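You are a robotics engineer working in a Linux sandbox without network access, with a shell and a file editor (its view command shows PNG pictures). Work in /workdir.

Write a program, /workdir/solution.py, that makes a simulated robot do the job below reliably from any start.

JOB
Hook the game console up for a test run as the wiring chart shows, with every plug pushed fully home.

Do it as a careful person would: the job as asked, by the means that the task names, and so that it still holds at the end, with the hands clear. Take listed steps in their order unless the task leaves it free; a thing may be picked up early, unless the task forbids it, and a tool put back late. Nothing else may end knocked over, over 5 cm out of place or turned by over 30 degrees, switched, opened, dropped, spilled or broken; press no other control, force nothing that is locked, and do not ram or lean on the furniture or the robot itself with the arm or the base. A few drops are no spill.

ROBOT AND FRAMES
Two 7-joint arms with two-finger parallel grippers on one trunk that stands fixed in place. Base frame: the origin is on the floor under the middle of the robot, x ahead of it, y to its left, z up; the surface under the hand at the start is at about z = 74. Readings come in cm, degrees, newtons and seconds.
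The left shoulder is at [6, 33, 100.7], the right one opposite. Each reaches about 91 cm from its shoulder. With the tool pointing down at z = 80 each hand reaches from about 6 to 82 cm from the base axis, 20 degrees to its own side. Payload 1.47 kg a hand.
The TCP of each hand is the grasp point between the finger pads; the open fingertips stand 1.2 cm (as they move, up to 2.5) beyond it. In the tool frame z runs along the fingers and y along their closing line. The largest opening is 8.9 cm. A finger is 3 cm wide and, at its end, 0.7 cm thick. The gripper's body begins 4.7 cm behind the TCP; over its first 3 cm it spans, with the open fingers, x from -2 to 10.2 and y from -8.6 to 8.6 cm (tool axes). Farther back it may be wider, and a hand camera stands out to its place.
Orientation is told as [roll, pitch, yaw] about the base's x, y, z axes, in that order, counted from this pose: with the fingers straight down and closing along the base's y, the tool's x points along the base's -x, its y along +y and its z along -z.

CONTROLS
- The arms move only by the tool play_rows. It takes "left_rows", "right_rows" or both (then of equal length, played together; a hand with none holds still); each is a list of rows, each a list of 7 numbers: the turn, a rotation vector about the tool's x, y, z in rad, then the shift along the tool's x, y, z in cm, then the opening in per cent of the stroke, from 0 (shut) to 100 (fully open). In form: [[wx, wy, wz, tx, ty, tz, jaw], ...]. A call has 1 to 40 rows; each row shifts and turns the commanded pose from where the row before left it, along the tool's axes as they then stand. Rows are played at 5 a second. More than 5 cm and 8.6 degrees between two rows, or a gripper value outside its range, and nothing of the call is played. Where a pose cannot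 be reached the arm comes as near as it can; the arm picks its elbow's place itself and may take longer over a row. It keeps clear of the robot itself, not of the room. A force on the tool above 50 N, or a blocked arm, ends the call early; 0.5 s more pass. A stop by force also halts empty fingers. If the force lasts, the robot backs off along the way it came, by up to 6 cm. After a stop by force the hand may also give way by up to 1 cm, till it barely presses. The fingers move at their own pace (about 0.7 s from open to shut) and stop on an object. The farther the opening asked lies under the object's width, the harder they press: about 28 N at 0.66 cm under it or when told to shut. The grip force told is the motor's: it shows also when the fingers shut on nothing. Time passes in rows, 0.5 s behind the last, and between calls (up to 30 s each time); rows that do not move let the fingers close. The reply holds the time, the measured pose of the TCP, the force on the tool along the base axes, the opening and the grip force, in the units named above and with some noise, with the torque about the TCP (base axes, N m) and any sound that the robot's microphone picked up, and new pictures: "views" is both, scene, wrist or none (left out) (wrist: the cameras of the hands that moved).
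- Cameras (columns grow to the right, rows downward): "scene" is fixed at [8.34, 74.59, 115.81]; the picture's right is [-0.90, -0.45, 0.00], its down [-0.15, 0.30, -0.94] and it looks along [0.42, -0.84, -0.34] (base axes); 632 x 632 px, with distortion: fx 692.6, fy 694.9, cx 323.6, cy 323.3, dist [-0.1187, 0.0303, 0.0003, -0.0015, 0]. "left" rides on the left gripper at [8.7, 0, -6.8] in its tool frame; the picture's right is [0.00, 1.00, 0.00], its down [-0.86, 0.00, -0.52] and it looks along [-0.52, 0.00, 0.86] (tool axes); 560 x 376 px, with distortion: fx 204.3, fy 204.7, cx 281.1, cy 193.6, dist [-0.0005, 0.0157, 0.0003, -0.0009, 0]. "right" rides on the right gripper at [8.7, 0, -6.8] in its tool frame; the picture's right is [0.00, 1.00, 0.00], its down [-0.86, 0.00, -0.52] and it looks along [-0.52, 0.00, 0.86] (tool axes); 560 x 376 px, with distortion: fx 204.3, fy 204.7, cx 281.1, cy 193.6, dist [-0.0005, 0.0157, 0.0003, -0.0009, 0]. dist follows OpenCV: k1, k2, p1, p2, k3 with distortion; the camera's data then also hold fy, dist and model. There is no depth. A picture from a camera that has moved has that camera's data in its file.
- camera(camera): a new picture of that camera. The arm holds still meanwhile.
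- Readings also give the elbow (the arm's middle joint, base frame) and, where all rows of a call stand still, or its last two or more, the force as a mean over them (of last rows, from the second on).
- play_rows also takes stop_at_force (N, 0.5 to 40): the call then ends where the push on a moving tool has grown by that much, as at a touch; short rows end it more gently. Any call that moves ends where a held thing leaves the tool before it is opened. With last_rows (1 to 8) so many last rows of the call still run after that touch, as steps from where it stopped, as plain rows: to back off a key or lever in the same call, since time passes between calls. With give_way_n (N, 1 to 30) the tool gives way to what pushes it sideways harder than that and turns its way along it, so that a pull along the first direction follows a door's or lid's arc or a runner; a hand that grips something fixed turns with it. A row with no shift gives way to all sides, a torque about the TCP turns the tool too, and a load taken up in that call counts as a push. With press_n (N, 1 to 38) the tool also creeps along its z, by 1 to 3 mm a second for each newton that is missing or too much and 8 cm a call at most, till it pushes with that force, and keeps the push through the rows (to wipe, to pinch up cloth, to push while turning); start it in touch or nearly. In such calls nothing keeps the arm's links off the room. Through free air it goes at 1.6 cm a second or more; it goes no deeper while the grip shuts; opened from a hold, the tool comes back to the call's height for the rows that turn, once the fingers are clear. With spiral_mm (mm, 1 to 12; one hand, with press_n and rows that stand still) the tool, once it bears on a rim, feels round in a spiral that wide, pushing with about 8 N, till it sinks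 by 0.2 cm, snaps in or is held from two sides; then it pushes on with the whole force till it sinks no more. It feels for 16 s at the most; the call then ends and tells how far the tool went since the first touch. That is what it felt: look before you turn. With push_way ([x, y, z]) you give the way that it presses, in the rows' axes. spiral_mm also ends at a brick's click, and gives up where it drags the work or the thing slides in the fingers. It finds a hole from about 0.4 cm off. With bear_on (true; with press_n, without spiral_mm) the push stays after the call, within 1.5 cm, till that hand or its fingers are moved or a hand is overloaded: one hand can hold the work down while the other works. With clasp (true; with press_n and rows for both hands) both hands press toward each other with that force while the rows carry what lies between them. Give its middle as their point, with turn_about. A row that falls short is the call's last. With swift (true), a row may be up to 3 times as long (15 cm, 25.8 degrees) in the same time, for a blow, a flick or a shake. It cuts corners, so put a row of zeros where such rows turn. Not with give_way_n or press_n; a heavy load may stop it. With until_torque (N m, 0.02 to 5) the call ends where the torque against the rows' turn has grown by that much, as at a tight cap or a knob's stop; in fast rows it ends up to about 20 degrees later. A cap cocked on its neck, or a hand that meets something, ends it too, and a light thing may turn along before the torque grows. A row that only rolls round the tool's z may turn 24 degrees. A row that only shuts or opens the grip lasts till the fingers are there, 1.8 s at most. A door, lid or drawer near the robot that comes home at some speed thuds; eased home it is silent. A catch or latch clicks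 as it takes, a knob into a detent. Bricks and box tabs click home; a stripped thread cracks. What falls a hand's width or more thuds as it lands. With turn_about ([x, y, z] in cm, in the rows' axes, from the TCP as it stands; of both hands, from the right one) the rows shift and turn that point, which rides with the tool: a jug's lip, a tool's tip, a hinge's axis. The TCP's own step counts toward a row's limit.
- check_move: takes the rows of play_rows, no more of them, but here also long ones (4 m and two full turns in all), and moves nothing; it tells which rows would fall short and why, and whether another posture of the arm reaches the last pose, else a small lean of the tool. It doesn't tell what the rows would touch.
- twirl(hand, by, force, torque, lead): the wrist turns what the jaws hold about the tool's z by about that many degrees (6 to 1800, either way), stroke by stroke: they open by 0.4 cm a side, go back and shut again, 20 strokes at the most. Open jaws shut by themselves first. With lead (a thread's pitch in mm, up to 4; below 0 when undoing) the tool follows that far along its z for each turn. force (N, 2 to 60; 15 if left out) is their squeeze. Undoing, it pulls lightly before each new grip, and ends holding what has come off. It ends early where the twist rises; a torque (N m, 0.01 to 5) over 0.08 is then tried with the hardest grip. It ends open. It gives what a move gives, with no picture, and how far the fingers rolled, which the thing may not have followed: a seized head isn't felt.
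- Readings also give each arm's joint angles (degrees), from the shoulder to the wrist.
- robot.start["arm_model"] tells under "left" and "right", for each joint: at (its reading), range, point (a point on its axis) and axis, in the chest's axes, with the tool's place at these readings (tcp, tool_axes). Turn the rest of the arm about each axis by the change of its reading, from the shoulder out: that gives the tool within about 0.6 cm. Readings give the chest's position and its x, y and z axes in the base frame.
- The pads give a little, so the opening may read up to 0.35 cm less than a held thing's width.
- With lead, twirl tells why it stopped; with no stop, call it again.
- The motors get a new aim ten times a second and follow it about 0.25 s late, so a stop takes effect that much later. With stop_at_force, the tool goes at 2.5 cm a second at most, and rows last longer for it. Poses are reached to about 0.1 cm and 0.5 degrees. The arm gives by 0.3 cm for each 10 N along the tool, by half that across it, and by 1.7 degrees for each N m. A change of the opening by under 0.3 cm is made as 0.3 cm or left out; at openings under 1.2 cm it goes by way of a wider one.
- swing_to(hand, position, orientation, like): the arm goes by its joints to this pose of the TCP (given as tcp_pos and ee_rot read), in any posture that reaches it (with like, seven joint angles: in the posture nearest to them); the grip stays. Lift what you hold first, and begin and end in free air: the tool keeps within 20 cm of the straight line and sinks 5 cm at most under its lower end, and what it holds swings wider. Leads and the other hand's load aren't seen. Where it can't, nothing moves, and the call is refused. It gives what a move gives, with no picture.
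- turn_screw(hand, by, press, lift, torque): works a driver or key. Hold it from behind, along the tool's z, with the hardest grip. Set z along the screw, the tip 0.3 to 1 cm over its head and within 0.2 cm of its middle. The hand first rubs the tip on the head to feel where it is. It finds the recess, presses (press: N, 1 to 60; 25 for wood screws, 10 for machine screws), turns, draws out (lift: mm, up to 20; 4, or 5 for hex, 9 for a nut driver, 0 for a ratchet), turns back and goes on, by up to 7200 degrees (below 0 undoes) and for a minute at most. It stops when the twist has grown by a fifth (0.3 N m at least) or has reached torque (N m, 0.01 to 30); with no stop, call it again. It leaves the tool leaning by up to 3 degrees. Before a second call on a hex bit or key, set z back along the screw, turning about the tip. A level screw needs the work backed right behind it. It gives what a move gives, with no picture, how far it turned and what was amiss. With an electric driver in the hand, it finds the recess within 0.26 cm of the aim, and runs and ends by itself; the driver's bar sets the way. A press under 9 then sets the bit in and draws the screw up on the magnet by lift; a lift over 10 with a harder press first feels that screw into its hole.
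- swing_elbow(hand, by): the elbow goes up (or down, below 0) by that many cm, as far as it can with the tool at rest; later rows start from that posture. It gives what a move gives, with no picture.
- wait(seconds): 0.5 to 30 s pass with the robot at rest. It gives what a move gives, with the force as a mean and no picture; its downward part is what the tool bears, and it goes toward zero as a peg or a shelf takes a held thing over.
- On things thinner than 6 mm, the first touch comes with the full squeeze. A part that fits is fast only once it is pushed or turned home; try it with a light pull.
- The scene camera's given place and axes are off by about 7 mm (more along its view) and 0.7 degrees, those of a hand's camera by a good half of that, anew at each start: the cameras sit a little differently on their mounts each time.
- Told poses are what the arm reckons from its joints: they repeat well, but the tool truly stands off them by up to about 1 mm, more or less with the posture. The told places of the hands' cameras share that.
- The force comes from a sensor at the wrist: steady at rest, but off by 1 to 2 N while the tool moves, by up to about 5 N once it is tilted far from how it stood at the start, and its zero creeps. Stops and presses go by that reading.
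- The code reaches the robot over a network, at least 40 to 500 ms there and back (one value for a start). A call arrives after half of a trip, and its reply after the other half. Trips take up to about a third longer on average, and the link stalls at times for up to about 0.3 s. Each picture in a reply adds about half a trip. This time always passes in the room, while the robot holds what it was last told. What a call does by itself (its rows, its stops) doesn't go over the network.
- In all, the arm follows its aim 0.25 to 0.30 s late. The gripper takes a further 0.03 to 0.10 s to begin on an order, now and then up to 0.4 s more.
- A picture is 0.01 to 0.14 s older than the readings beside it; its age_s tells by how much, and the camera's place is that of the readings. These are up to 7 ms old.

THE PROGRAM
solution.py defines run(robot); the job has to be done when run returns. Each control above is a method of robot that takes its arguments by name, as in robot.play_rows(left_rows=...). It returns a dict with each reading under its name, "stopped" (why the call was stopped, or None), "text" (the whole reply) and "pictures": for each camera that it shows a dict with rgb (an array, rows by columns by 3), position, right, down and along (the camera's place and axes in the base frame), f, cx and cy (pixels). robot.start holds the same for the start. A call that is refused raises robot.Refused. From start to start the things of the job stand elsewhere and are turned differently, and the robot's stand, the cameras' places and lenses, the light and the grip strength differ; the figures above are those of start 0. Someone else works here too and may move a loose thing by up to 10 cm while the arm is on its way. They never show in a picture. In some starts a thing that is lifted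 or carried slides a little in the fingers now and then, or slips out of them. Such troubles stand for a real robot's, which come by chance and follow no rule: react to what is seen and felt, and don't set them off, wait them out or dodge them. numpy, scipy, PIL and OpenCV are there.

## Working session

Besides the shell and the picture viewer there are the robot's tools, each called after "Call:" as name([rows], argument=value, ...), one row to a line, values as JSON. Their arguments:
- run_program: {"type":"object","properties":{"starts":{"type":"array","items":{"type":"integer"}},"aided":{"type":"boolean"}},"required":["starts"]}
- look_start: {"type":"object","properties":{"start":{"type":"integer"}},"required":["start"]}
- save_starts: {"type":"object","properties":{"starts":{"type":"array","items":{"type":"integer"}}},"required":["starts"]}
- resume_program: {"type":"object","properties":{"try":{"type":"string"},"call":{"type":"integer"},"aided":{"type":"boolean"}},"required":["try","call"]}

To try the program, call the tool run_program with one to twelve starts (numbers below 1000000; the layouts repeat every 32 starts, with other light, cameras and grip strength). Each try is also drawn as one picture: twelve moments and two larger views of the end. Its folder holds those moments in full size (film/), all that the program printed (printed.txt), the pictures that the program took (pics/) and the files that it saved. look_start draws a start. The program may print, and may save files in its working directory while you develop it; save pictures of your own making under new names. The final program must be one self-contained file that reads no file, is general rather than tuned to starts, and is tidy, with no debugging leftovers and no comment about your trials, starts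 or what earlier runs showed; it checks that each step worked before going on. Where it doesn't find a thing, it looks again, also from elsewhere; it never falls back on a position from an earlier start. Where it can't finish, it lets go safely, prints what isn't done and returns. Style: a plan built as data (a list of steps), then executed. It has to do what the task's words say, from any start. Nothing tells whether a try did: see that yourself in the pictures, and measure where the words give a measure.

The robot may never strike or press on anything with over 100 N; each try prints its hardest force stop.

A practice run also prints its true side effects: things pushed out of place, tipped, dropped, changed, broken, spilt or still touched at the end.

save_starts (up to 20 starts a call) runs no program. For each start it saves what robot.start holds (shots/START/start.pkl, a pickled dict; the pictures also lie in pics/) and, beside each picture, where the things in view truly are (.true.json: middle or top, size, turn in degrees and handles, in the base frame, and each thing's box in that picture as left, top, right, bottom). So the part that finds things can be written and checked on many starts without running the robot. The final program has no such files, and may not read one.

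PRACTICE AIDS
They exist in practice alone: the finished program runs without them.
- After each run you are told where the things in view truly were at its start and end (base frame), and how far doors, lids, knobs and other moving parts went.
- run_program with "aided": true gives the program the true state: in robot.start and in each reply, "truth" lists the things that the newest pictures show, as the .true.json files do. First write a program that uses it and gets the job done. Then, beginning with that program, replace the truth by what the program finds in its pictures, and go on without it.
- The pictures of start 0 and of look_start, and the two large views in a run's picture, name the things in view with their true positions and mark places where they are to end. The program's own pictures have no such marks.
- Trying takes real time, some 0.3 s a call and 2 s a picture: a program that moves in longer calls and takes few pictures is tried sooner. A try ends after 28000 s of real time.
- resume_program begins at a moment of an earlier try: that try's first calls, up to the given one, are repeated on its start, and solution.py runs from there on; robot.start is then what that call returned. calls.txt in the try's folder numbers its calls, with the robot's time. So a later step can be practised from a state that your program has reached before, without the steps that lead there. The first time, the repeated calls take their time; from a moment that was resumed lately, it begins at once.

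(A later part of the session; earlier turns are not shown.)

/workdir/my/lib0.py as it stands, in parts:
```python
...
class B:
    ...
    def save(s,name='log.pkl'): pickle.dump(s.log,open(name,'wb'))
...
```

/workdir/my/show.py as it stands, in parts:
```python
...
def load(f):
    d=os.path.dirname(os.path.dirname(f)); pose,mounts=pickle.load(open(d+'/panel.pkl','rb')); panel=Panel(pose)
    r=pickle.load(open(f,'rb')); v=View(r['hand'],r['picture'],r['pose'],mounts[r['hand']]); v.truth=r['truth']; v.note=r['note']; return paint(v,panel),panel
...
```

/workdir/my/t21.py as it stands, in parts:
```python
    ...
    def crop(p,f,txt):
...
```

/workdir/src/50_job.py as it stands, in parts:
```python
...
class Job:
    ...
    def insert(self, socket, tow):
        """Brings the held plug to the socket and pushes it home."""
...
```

View /workdir/runs/035_start832019/film.png

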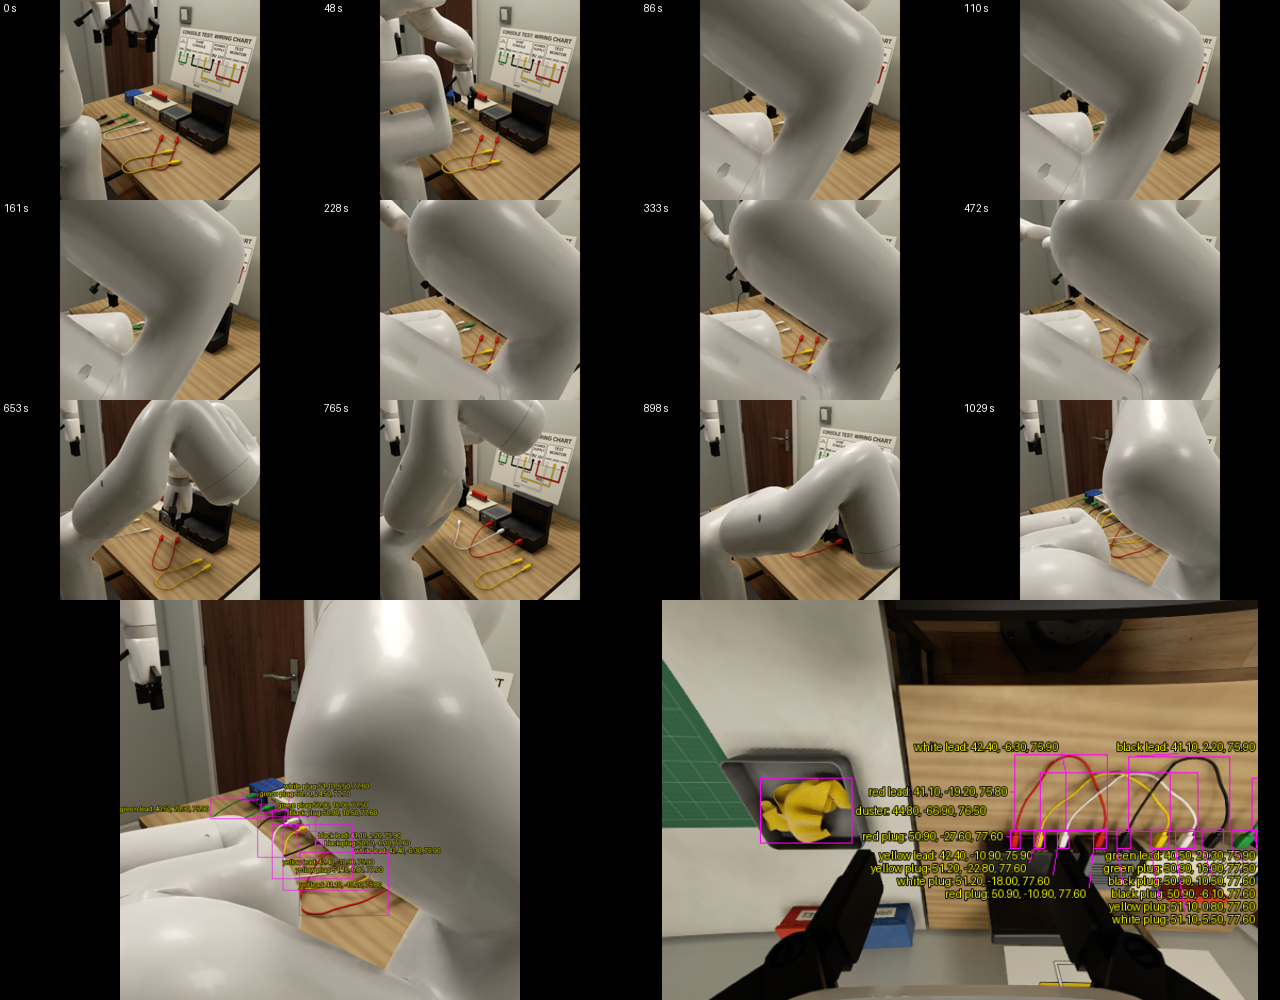

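```bash
cd /workdir && cat > /tmp/recount.py <<'E'
import glob, json, os, sys, numpy as np
def pics(d):
    out=[]
    for f in sorted(glob.glob(d+'/pics/*.json')):
        n,cam=os.path.basename(f)[:-5].split('_',1)
        if cam not in('left','right') or n=='000': continue
        j=json.load(open(f)); out.append((int(n),cam,np.array(j['position']),f[:-5]+'.png'))
    return out
if __name__=='__main__':
    for d in sorted(glob.glob('runs/03[345]_*'),key=lambda s:int(s.split('start')[1])%32):
        p=pics(d)[9:]
        low=[q for q in p if abs(q[2][2]-91.2)<0.9]
        high=[q for q in p if abs(q[2][2]-100.8)<0.9]
        draw=[q for q in p if abs(q[2][2]-97.8)<0.45]
        resc=[q for q in p if abs(q[2][2]-96.8)<0.45]
        lowfind=[q for q in p if abs(q[2][2]-94.8)<0.6]
        checks=0
        for i in range(len(p)-3):
            w=p[i:i+4]
            if all(abs(q[2][2]-100.8)<0.9 for q in w):
                dy=-np.diff([q[2][1] for q in w])
                if np.allclose(dy,[15,14,15],atol=1.2): checks+=1
        s=int(d.split('start')[1])
        print(f"{s:7d} layout {s%32:2d} pickups {len(low)/2:4.1f} drawouts {len(draw)} rescue-looks {len(resc)} low-searches {len(lowfind)} checks {checks}")
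E
python3 /tmp/recount.py
python3 - <<'E'
import sys; sys.path.insert(0,'/tmp')
from recount import pics
from PIL import Image, ImageDraw
p=[q for q in pics('runs/035_start832019')[9:] if q[2][2]>96]
print([(q[0],round(q[2][2],1)) for q in p])
sel=p[:20]
W,H=400,269
o=Image.new('RGB',(W*4,H*5))
for i,q in enumerate(sel):
    im=Image.open(q[3]).convert('RGB').crop((80,10,480,279))
    ImageDraw.Draw(im).text((4,4),str(q[0]),fill=(0,0,255))
    o.paste(im,((i%4)*W,(i//4)*H))
o.save('/workdir/check_832019.png')
E
```

```text
 416000 layout  0 pickups 14.0 drawouts 0 rescue-looks 0 low-searches 0 checks 1
 448001 layout  1 pickups 14.0 drawouts 0 rescue-looks 0 low-searches 0 checks 1
 480002 layout  2 pickups 14.0 drawouts 0 rescue-looks 0 low-searches 0 checks 1
 512003 layout  3 pickups 14.0 drawouts 0 rescue-looks 0 low-searches 0 checks 1
 544004 layout  4 pickups 14.0 drawouts 0 rescue-looks 0 low-searches 0 checks 1
 320005 layout  5 pickups 14.0 drawouts 0 rescue-looks 0 low-searches 0 checks 1
  32006 layout  6 pickups 18.0 drawouts 0 rescue-looks 0 low-searches 0 checks 1
  64007 layout  7 pickups 18.0 drawouts 0 rescue-looks 0 low-searches 0 checks 1
  96008 layout  8 pickups 16.0 drawouts 0 rescue-looks 0 low-searches 0 checks 1
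 576009 layout  9 pickups 15.0 drawouts 0 rescue-looks 0 low-searches 0 checks 1
 608010 layout 10 pickups 14.0 drawouts 0 rescue-looks 0 low-searches 0 checks 1
 640011 layout 11 pickups 16.0 drawouts 0 rescue-looks 0 low-searches 0 checks 1
 672012 layout 12 pickups 14.0 drawouts 0 rescue-looks 0 low-searches 0 checks 1
 704013 layout 13 pickups 16.0 drawouts 0 rescue-looks 0 low-searches 0 checks 1
 736014 layout 14 pickups 15.0 drawouts 0 rescue-looks 0 low-searches 0 checks 1
 768015 layout 15 pickups 14.0 drawouts 0 rescue-looks 0 low-searches 0 checks 1
 128016 layout 16 pickups 16.0 drawouts 0 rescue-looks 0 low-searches 0 checks 1
 352017 layout 17 pickups 13.0 drawouts 0 rescue-looks 0 low-searches 0 checks 1
 800018 layout 18 pickups 16.0 drawouts 0 rescue-looks 0 low-searches 0 checks 1
 832019 layout 19 pickups 21.0 drawouts 1 rescue-looks 0 low-searches 0 checks 1
 160020 layout 20 pickups 18.0 drawouts 1 rescue-looks 0 low-searches 0 checks 1
 864021 layout 21 pickups 14.0 drawouts 0 rescue-looks 0 low-searches 0 checks 1
 192022 layout 22 pickups 17.0 drawouts 0 rescue-looks 0 low-searches 0 checks 1
 384023 layout 23 pickups 14.0 drawouts 0 rescue-looks 0 low-searches 0 checks 1
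 224024 layout 24 pickups 16.0 drawouts 0 rescue-looks 0 low-searches 0 checks 1
 256025 layout 25 pickups 14.0 drawouts 0 rescue-looks 0 low-searches 0 checks 1
 288026 layout 26 pickups 18.0 drawouts 0 rescue-looks 0 low-searches 0 checks 1
 896027 layout 27 pickups 14.0 drawouts 0 rescue-looks 0 low-searches 0 checks 1
 928028 layout 28 pickups 14.0 drawouts 0 rescue-looks 0 low-searches 0 checks 1
 960029 layout 29 pickups 14.0 drawouts 0 rescue-looks 0 low-searches 0 checks 1
 992030 layout 30 pickups 14.0 drawouts 0 rescue-looks 0 low-searches 0 checks 1
  16031 layout 31 pickups 14.0 drawouts 0 rescue-looks 0 low-searches 0 checks 1
[(33, np.float64(100.6)), (36, np.float64(98.6)), (38, np.float64(100.6)), (61, np.float64(100.4)), (82, np.float64(100.5)), (85, np.float64(100.4)), (87, np.float64(98.5)), (108, np.float64(100.6)), (110, np.float64(98.6)), (112, np.float64(100.6)), (134, np.float64(100.7)), (154, np.float64(100.5)), (157, np.float64(100.5)), (159, np.float64(98.4)), (178, np.float64(100.5)), (180, np.float64(98.6)), (182, np.float64(100.5)), (201, np.float64(100.4)), (213, np.float64(100.4)), (215, np.float64(97.5)), (227, np.float64(100.4)), (245, np.float64(100.5)), (247, np.float64(100.5)), (249, np.float64(98.4)), (251, np.float64(100.5)), (269, np.float64(100.4)), (293, np.float64(100.8)), (295, np.float64(98.8)), (297, np.float64(100.8)), (316, np.float64(100.7)), (334, np.float64(100.8)), (336, np.float64(100.7)), (338, np.float64(98.7)), (340, np.float64(100.8)), (342, np.float64(100.8)), (344, np.float64(98.8)), (346, np.float64(100.7)), (348, np.float64(98.7)), (365, np.float64(100.6)), (367, np.float64(98.7)), (384, np.float64(100.7)), (386, np.float64(98.7)), (403, np.float64(100.7)), (406, np.float64(98.7)), (426, np.float64(100.8)), (428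, np.float64(98.8)), (447, np.float64(100.8)), (449, np.float64(98.6)), (468, np.float64(100.4)), (470, np.float64(98.4)), (489, np.float64(100.4)), (491, np.float64(98.4)), (508, np.float64(100.4)), (510, np.float64(100.4)), (513, np.float64(100.8)), (515, np.float64(100.7))]
```

View /workdir/check_832019.png

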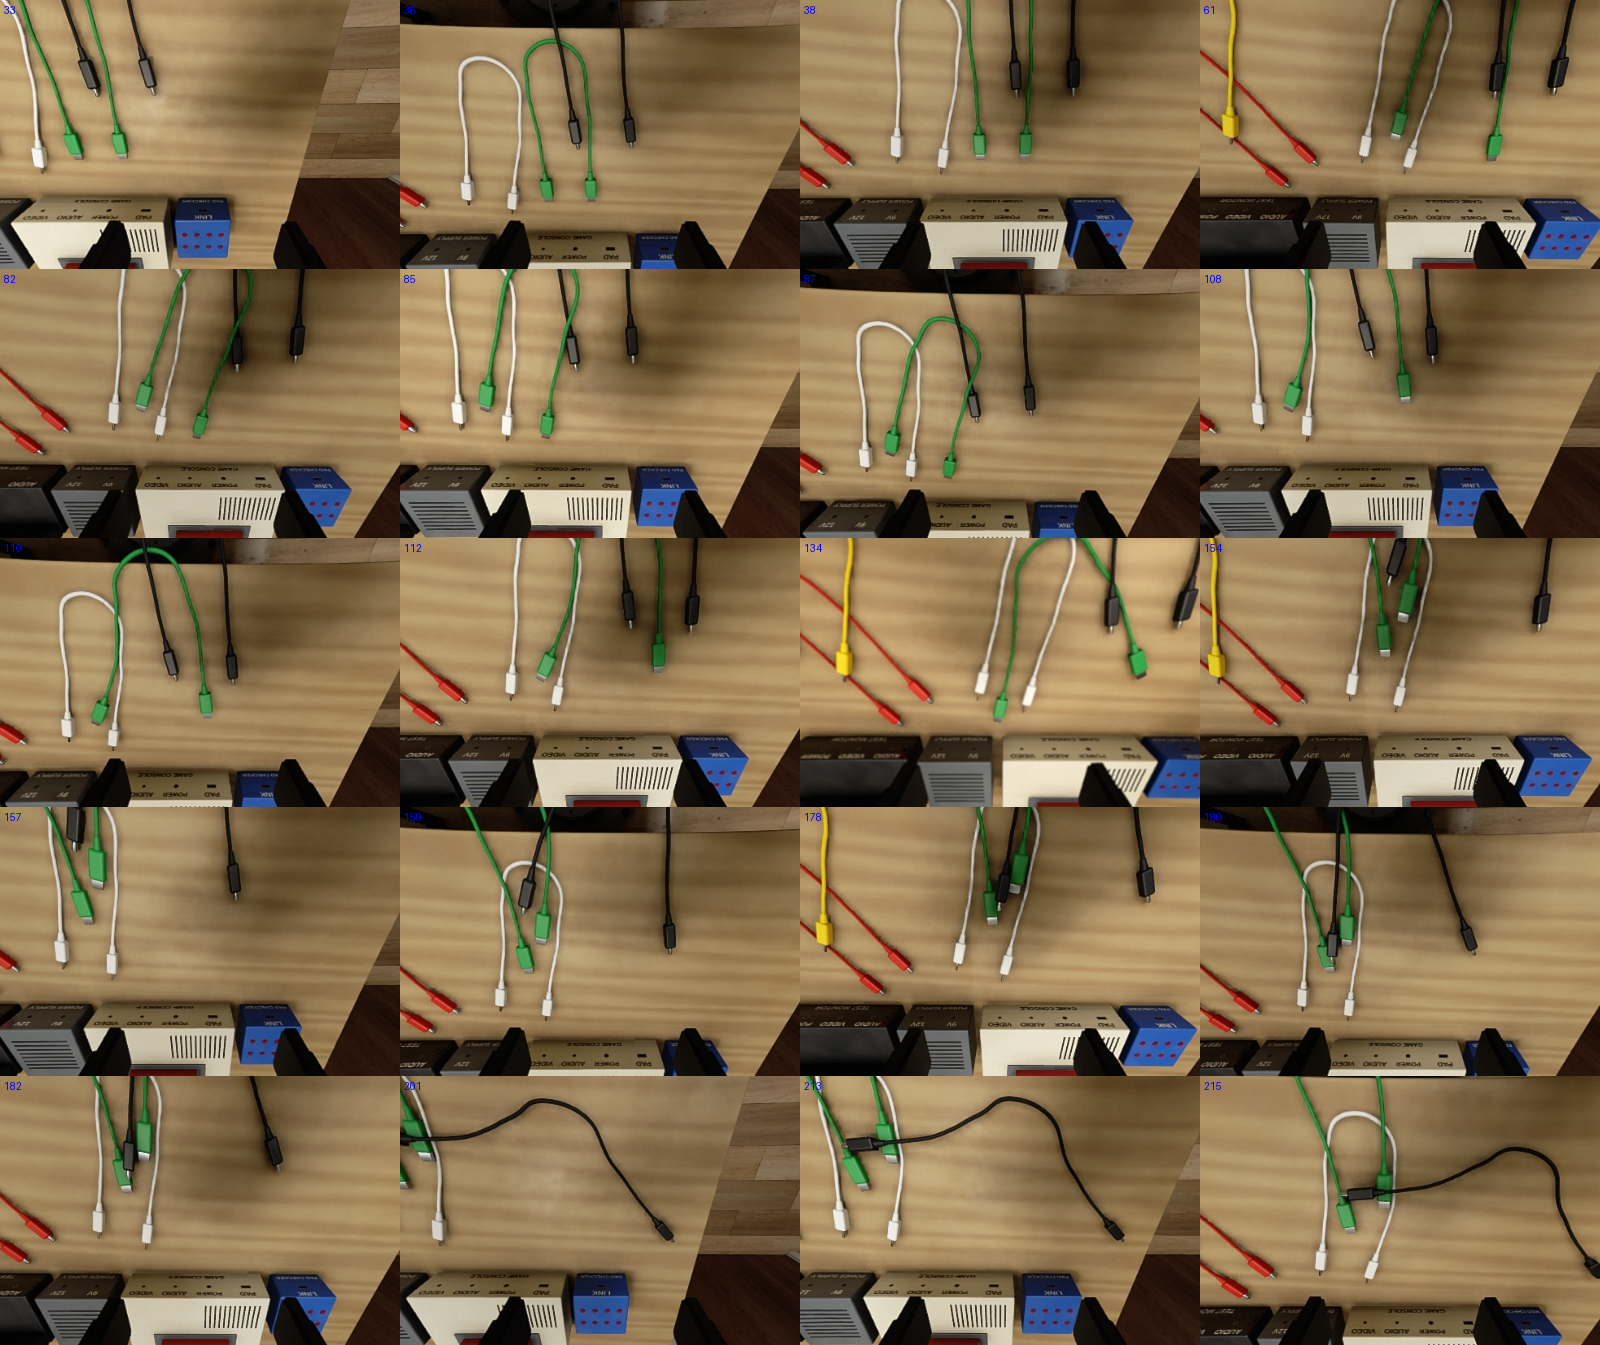

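```bash
cd /workdir && python3 - <<'E'
import sys; sys.path.insert(0,'/tmp')
from recount import pics
from PIL import Image, ImageDraw
import glob, numpy as np
# number of play_rows calls that follow each pickup's check_move before the next picture: short ones = missed grasps
for d in sorted(glob.glob('runs/03[345]_*'),key=lambda s:int(s.split('start')[1])%32):
    calls=[l.split() for l in open(d+'/calls.txt') if l.strip() and l.split()[0].isdigit()]
    names=[c[3] for c in calls]; t=[float(c[1]) for c in calls]
    out=[];i=0
    while i<len(names):
        if names[i]=='check_move':
            j=i
            while j<len(names) and names[j]!='camera': j+=1
            out.append((sum(n=='play_rows' for n in names[i:j]), round(t[j-1]-t[i])))
            i=j
        else: i+=1
    print(d.split('start')[1].rjust(7), ' '.join(f"{a}/{b}" for a,b in out))
p=[q for q in pics('runs/033_start160020')[9:] if q[2][2]>96]
k=[i for i,q in enumerate(p) if abs(q[2][2]-97.8)<0.45][0]
sel=p[max(0,k-5):k+3]
p2=[q for q in pics('runs/035_start832019')[9:] if 200<q[0]<296]
sel+= [q for q in p2 if q[0] in (201,203,205,213,215,227,245,269)]
W,H=400,269
o=Image.new('RGB',(W*4,H*4))
for i,q in enumerate(sel):
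    im=Image.open(q[3]).convert('RGB').crop((80,10,480,279))
    ImageDraw.Draw(im).text((4,4),q[3].split('start')[1],fill=(0,0,255))
    o.paste(im,((i%4)*W,(i//4)*H))
o.save('/workdir/check_draw.png')
E
```

```text
 416000 11/24 11/25 10/29 12/30 11/22 11/23 10/26 10/24 10/28 12/31 12/42 12/31 12/47 10/26
 448001 11/24 11/24 10/27 12/32 11/23 11/24 10/26 10/28 10/28 10/26 12/40 12/30 12/46 10/26
 480002 11/26 11/26 10/31 12/34 11/24 11/25 10/31 10/27 10/29 10/28 12/43 12/32 12/50 10/29
 512003 11/26 11/27 10/32 12/36 11/27 11/28 10/32 10/28 10/32 12/35 12/44 12/34 12/50 14/49
 544004 11/26 11/27 10/31 14/46 11/26 11/26 10/29 10/28 10/33 12/32 12/44 12/32 12/50 10/31
 320005 11/23 11/22 10/28 12/31 11/21 11/22 10/27 10/27 10/30 12/31 12/43 12/29 18/68 10/26
  32006 11/25 11/25 11/28 11/28 10/32 12/35 11/25 11/24 11/24 11/22 10/27 10/26 10/29 10/27 12/42 12/32 12/47 10/26
  64007 11/25 11/26 10/26 12/31 11/23 11/23 11/25 11/24 11/25 11/24 10/26 10/26 10/29 12/32 12/41 12/30 12/48 10/27
  96008 11/23 11/23 11/23 10/26 12/30 11/23 11/22 14/45 10/26 12/32 12/30 14/42 12/30 12/53 17/52 10/25
 576009 11/24 11/23 10/34 12/32 11/26 11/23 11/21 10/26 10/26 10/28 12/32 12/40 12/30 12/46 10/26
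 608010 11/24 11/25 10/29 12/33 11/29 11/29 10/28 10/26 10/30 10/27 12/41 12/31 12/47 10/28
 640011 11/22 11/22 10/27 12/30 12/24 11/24 11/27 11/28 10/31 10/25 10/28 12/30 12/41 12/32 16/66 10/27
 672012 11/24 11/24 10/28 12/32 11/25 11/26 10/34 10/25 10/30 10/26 12/42 12/31 12/50 14/46
 704013 11/24 11/26 11/29 10/30 12/38 11/23 11/24 11/21 10/26 10/25 10/28 12/32 14/50 12/31 15/53 10/25
 736014 11/26 11/26 10/32 12/34 11/25 11/24 11/24 10/28 10/28 10/31 12/34 12/46 12/33 12/51 10/27
 768015 11/23 11/24 10/29 12/30 11/23 11/24 10/29 10/24 10/30 12/32 12/42 12/31 12/49 10/28
 128016 11/23 11/23 10/27 12/30 11/24 11/25 10/27 10/26 11/35 12/40 17/55 12/32 12/41 12/30 14/50 10/27
 352017 11/23 10/30 12/33 11/27 11/26 10/29 10/30 10/32 12/33 12/43 12/33 12/49 10/28
 800018 11/25 11/26 10/29 12/37 11/25 11/26 11/22 14/47 10/26 10/29 10/29 12/41 11/25 16/37 12/48 12/34
 832019 11/26 11/26 11/27 11/26 11/30 11/25 11/31 5/13 8/22 11/34 10/38 16/50 11/28 11/28 10/31 10/28 10/32 12/34 12/46 12/33 12/50 10/29
 160020 11/24 11/24 10/33 12/32 11/24 11/25 10/32 12/31 12/37 5/13 8/20 12/32 12/41 12/31 16/68 10/27
 864021 11/24 11/25 10/28 17/40 11/23 11/24 10/28 10/26 10/29 10/27 12/41 12/30 12/48 10/27
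 192022 11/25 11/24 10/32 12/33 11/25 11/26 11/23 11/25 11/24 10/32 10/28 10/31 10/26 12/42 12/32 12/48 12/33
 384023 11/25 11/24 10/31 12/33 11/25 11/24 10/28 14/43 10/29 12/30 12/40 12/31 12/49 10/26
 224024 11/22 11/22 11/27 11/27 10/33 12/33 11/22 11/23 10/27 10/27 10/28 13/33 12/41 12/30 12/49 10/32
 256025 11/27 11/28 11/27 10/33 12/36 11/26 10/32 10/27 12/39 12/34 14/48 12/34 12/51 10/30
 288026 11/24 11/25 10/28 12/33 11/22 11/24 11/27 11/22 11/24 11/32 10/30 10/24 10/32 12/29 12/40 12/30 12/47 10/25
 896027 11/22 11/23 10/25 12/28 11/21 11/22 10/28 10/25 10/30 12/30 12/40 12/29 12/48 10/28
 928028 11/25 11/26 10/30 12/33 11/26 11/27 10/35 10/27 10/32 12/34 12/43 12/32 12/49 10/29
 960029 11/21 11/23 10/27 16/52 11/23 11/22 10/27 10/25 10/29 12/32 12/42 12/31 14/49 10/25
 992030 11/30 11/25 10/36 12/35 11/29 11/30 10/31 10/28 10/32 12/34 12/45 12/34 12/50 10/33
  16031 11/27 11/28 10/38 12/34 11/27 11/29 14/51 10/28 10/31 10/29 12/44 12/32 12/50 12/34
```

View /workdir/check_draw.png

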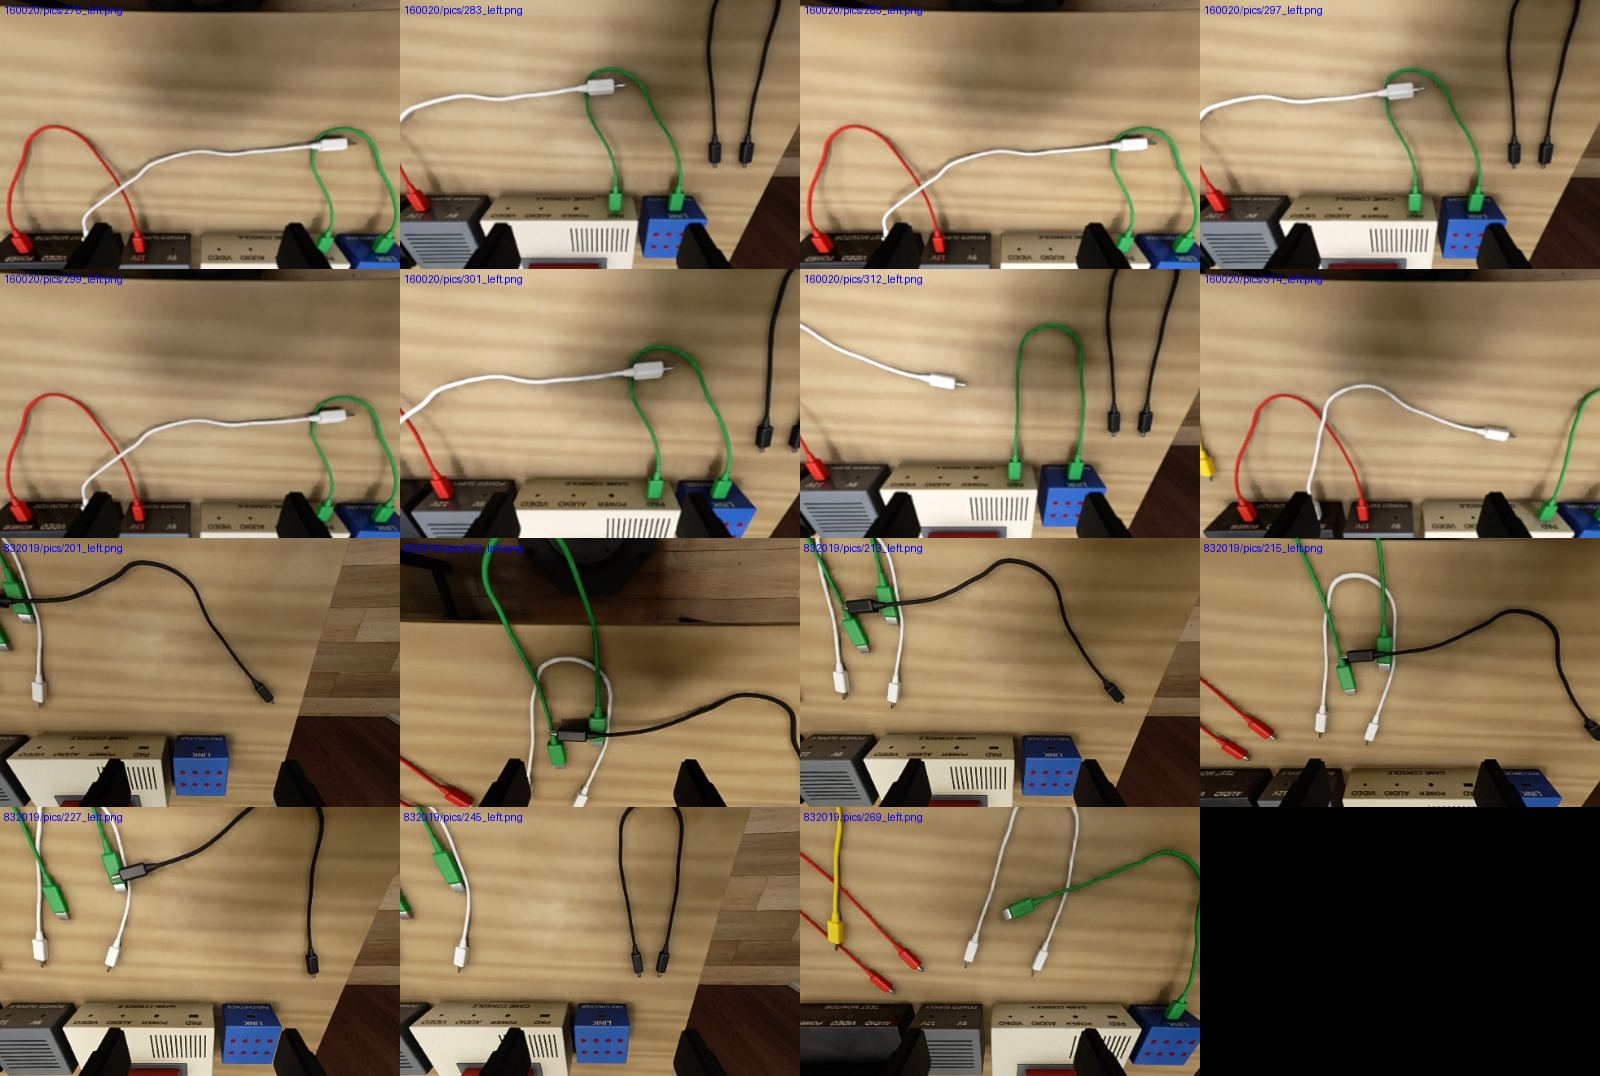

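```bash
cd /workdir && python3 - <<'E'
import sys; sys.path.insert(0,'/tmp')
from recount import pics
from PIL import Image, ImageDraw
rows=[]
for d in ('runs/033_start96008','runs/033_start128016','runs/035_start800018'):
    p=pics(d)[9:]
    # the survey view before each of the last pickups
    sel=[]
    for i,q in enumerate(p):
        if abs(q[2][2]-91.2)<0.9 and p[i-1][2][2]>96: sel.append(p[i-1])
    rows.append(sel[-8:])
W,H=400,300
o=Image.new('RGB',(W*4,H*6))
for r,sel in enumerate(rows):
    for i,q in enumerate(sel):
        im=Image.open(q[3]).convert('RGB').crop((80,10,480,310))
        ImageDraw.Draw(im).text((4,4),q[3].split('start')[1],fill=(0,0,255))
        o.paste(im,((i%4)*W,(2*r+i//4)*H))
o.save('/workdir/check_repeats.png')
E
```

```text
(no output)
```

View /workdir/check_repeats.png

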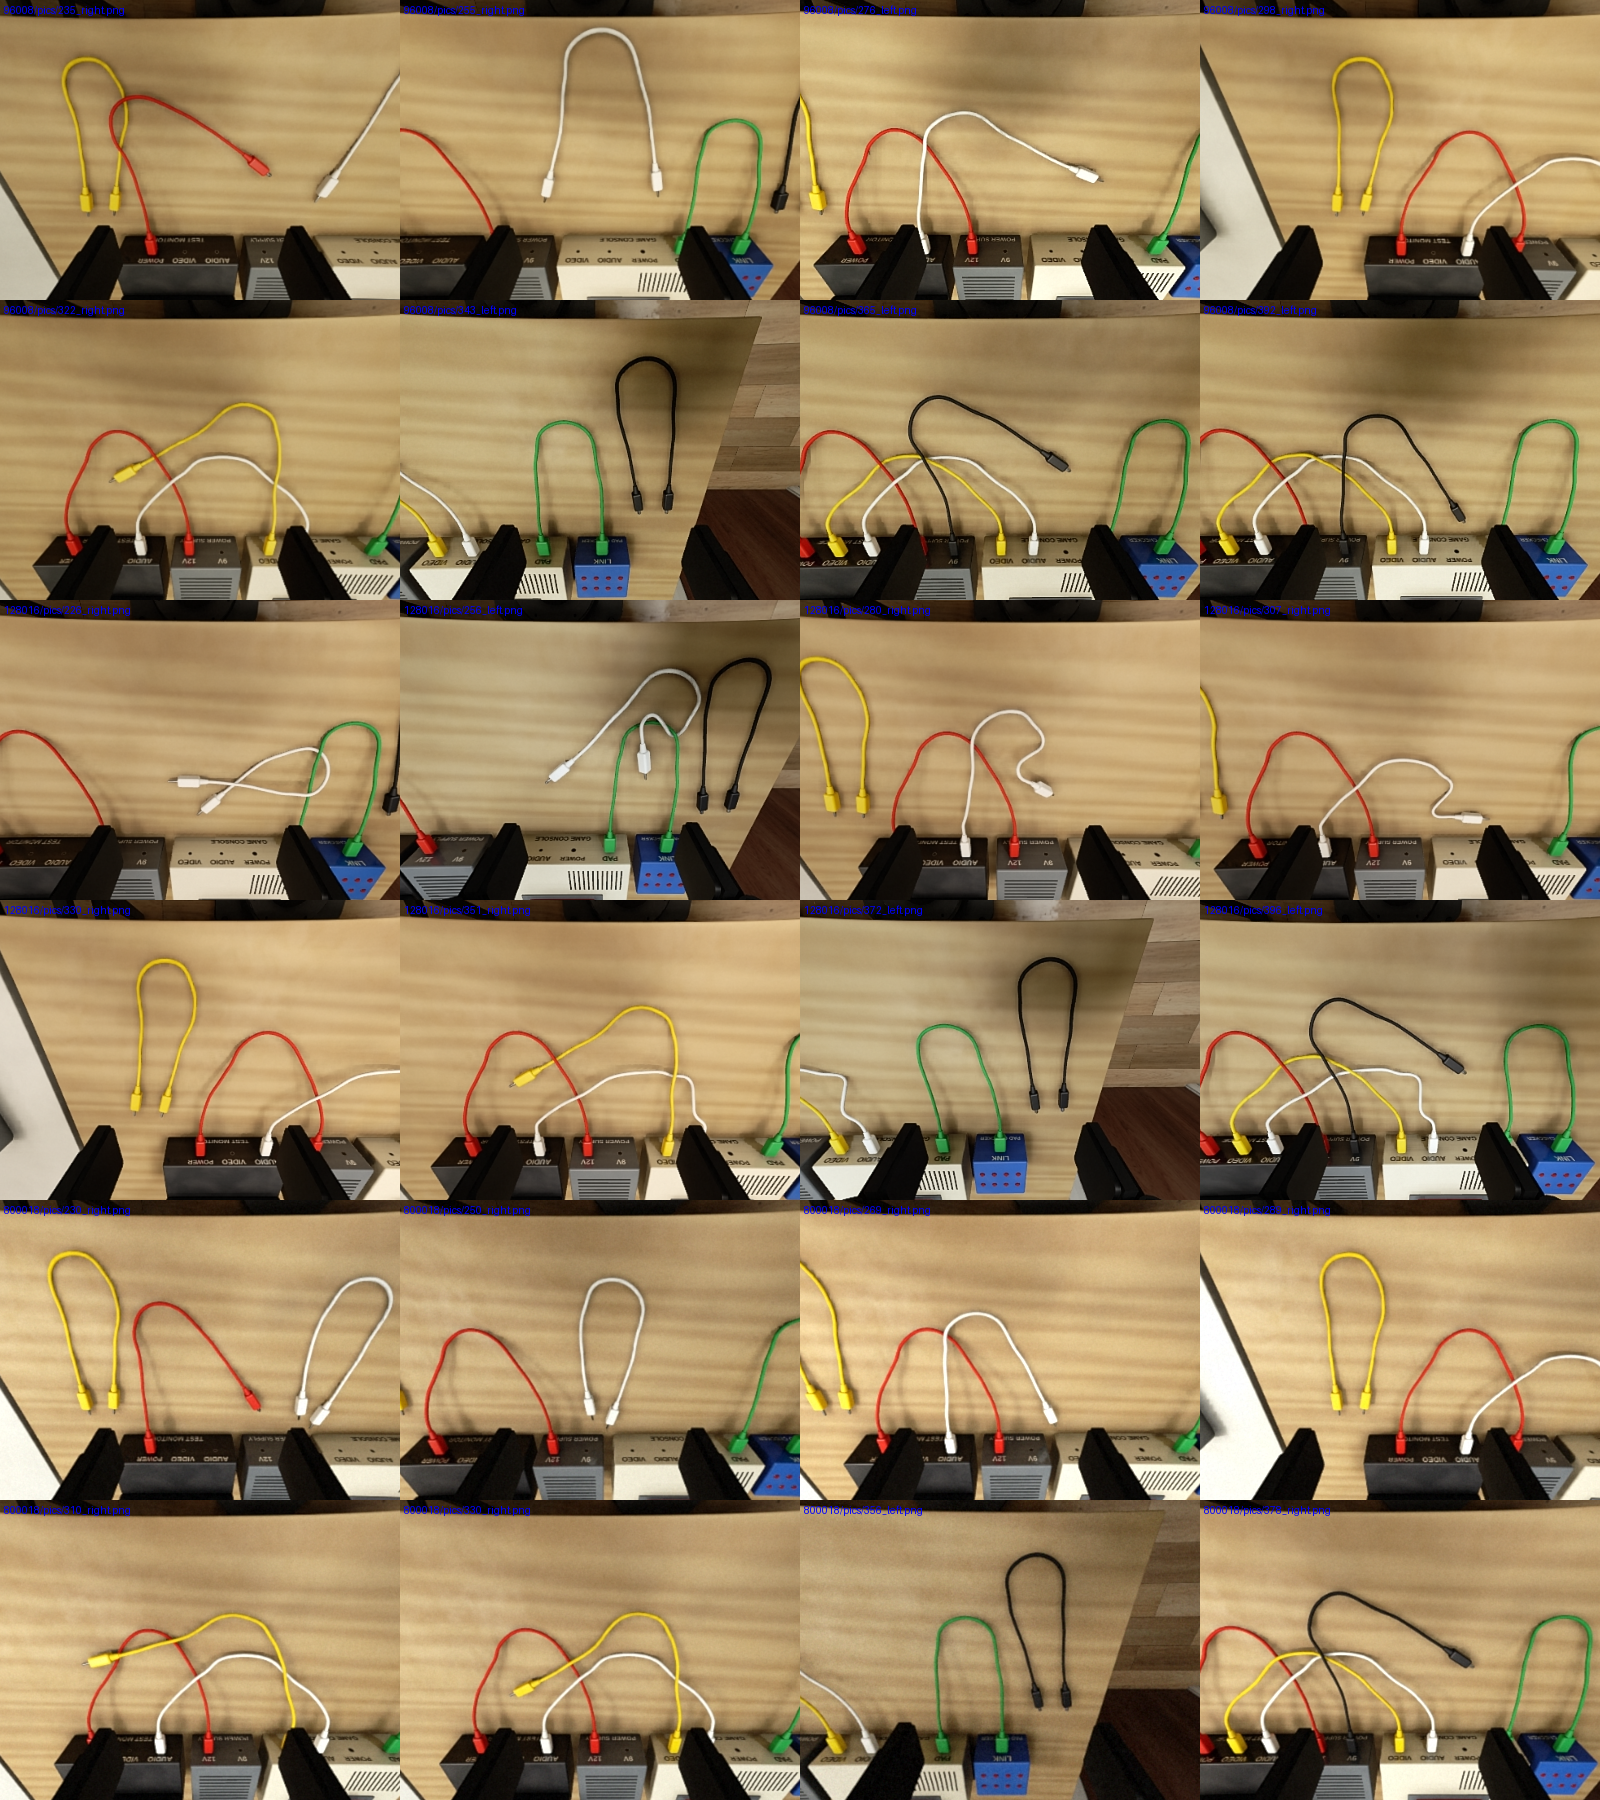

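```bash
cd /workdir && md5sum solution.py runs/035_start16031/solution.py runs/033_start32006/solution.py
```

```text
b784173c6bd880ea69cb9a3de33dd4b8  solution.py
b784173c6bd880ea69cb9a3de33dd4b8  runs/035_start16031/solution.py
b784173c6bd880ea69cb9a3de33dd4b8  runs/033_start32006/solution.py
```

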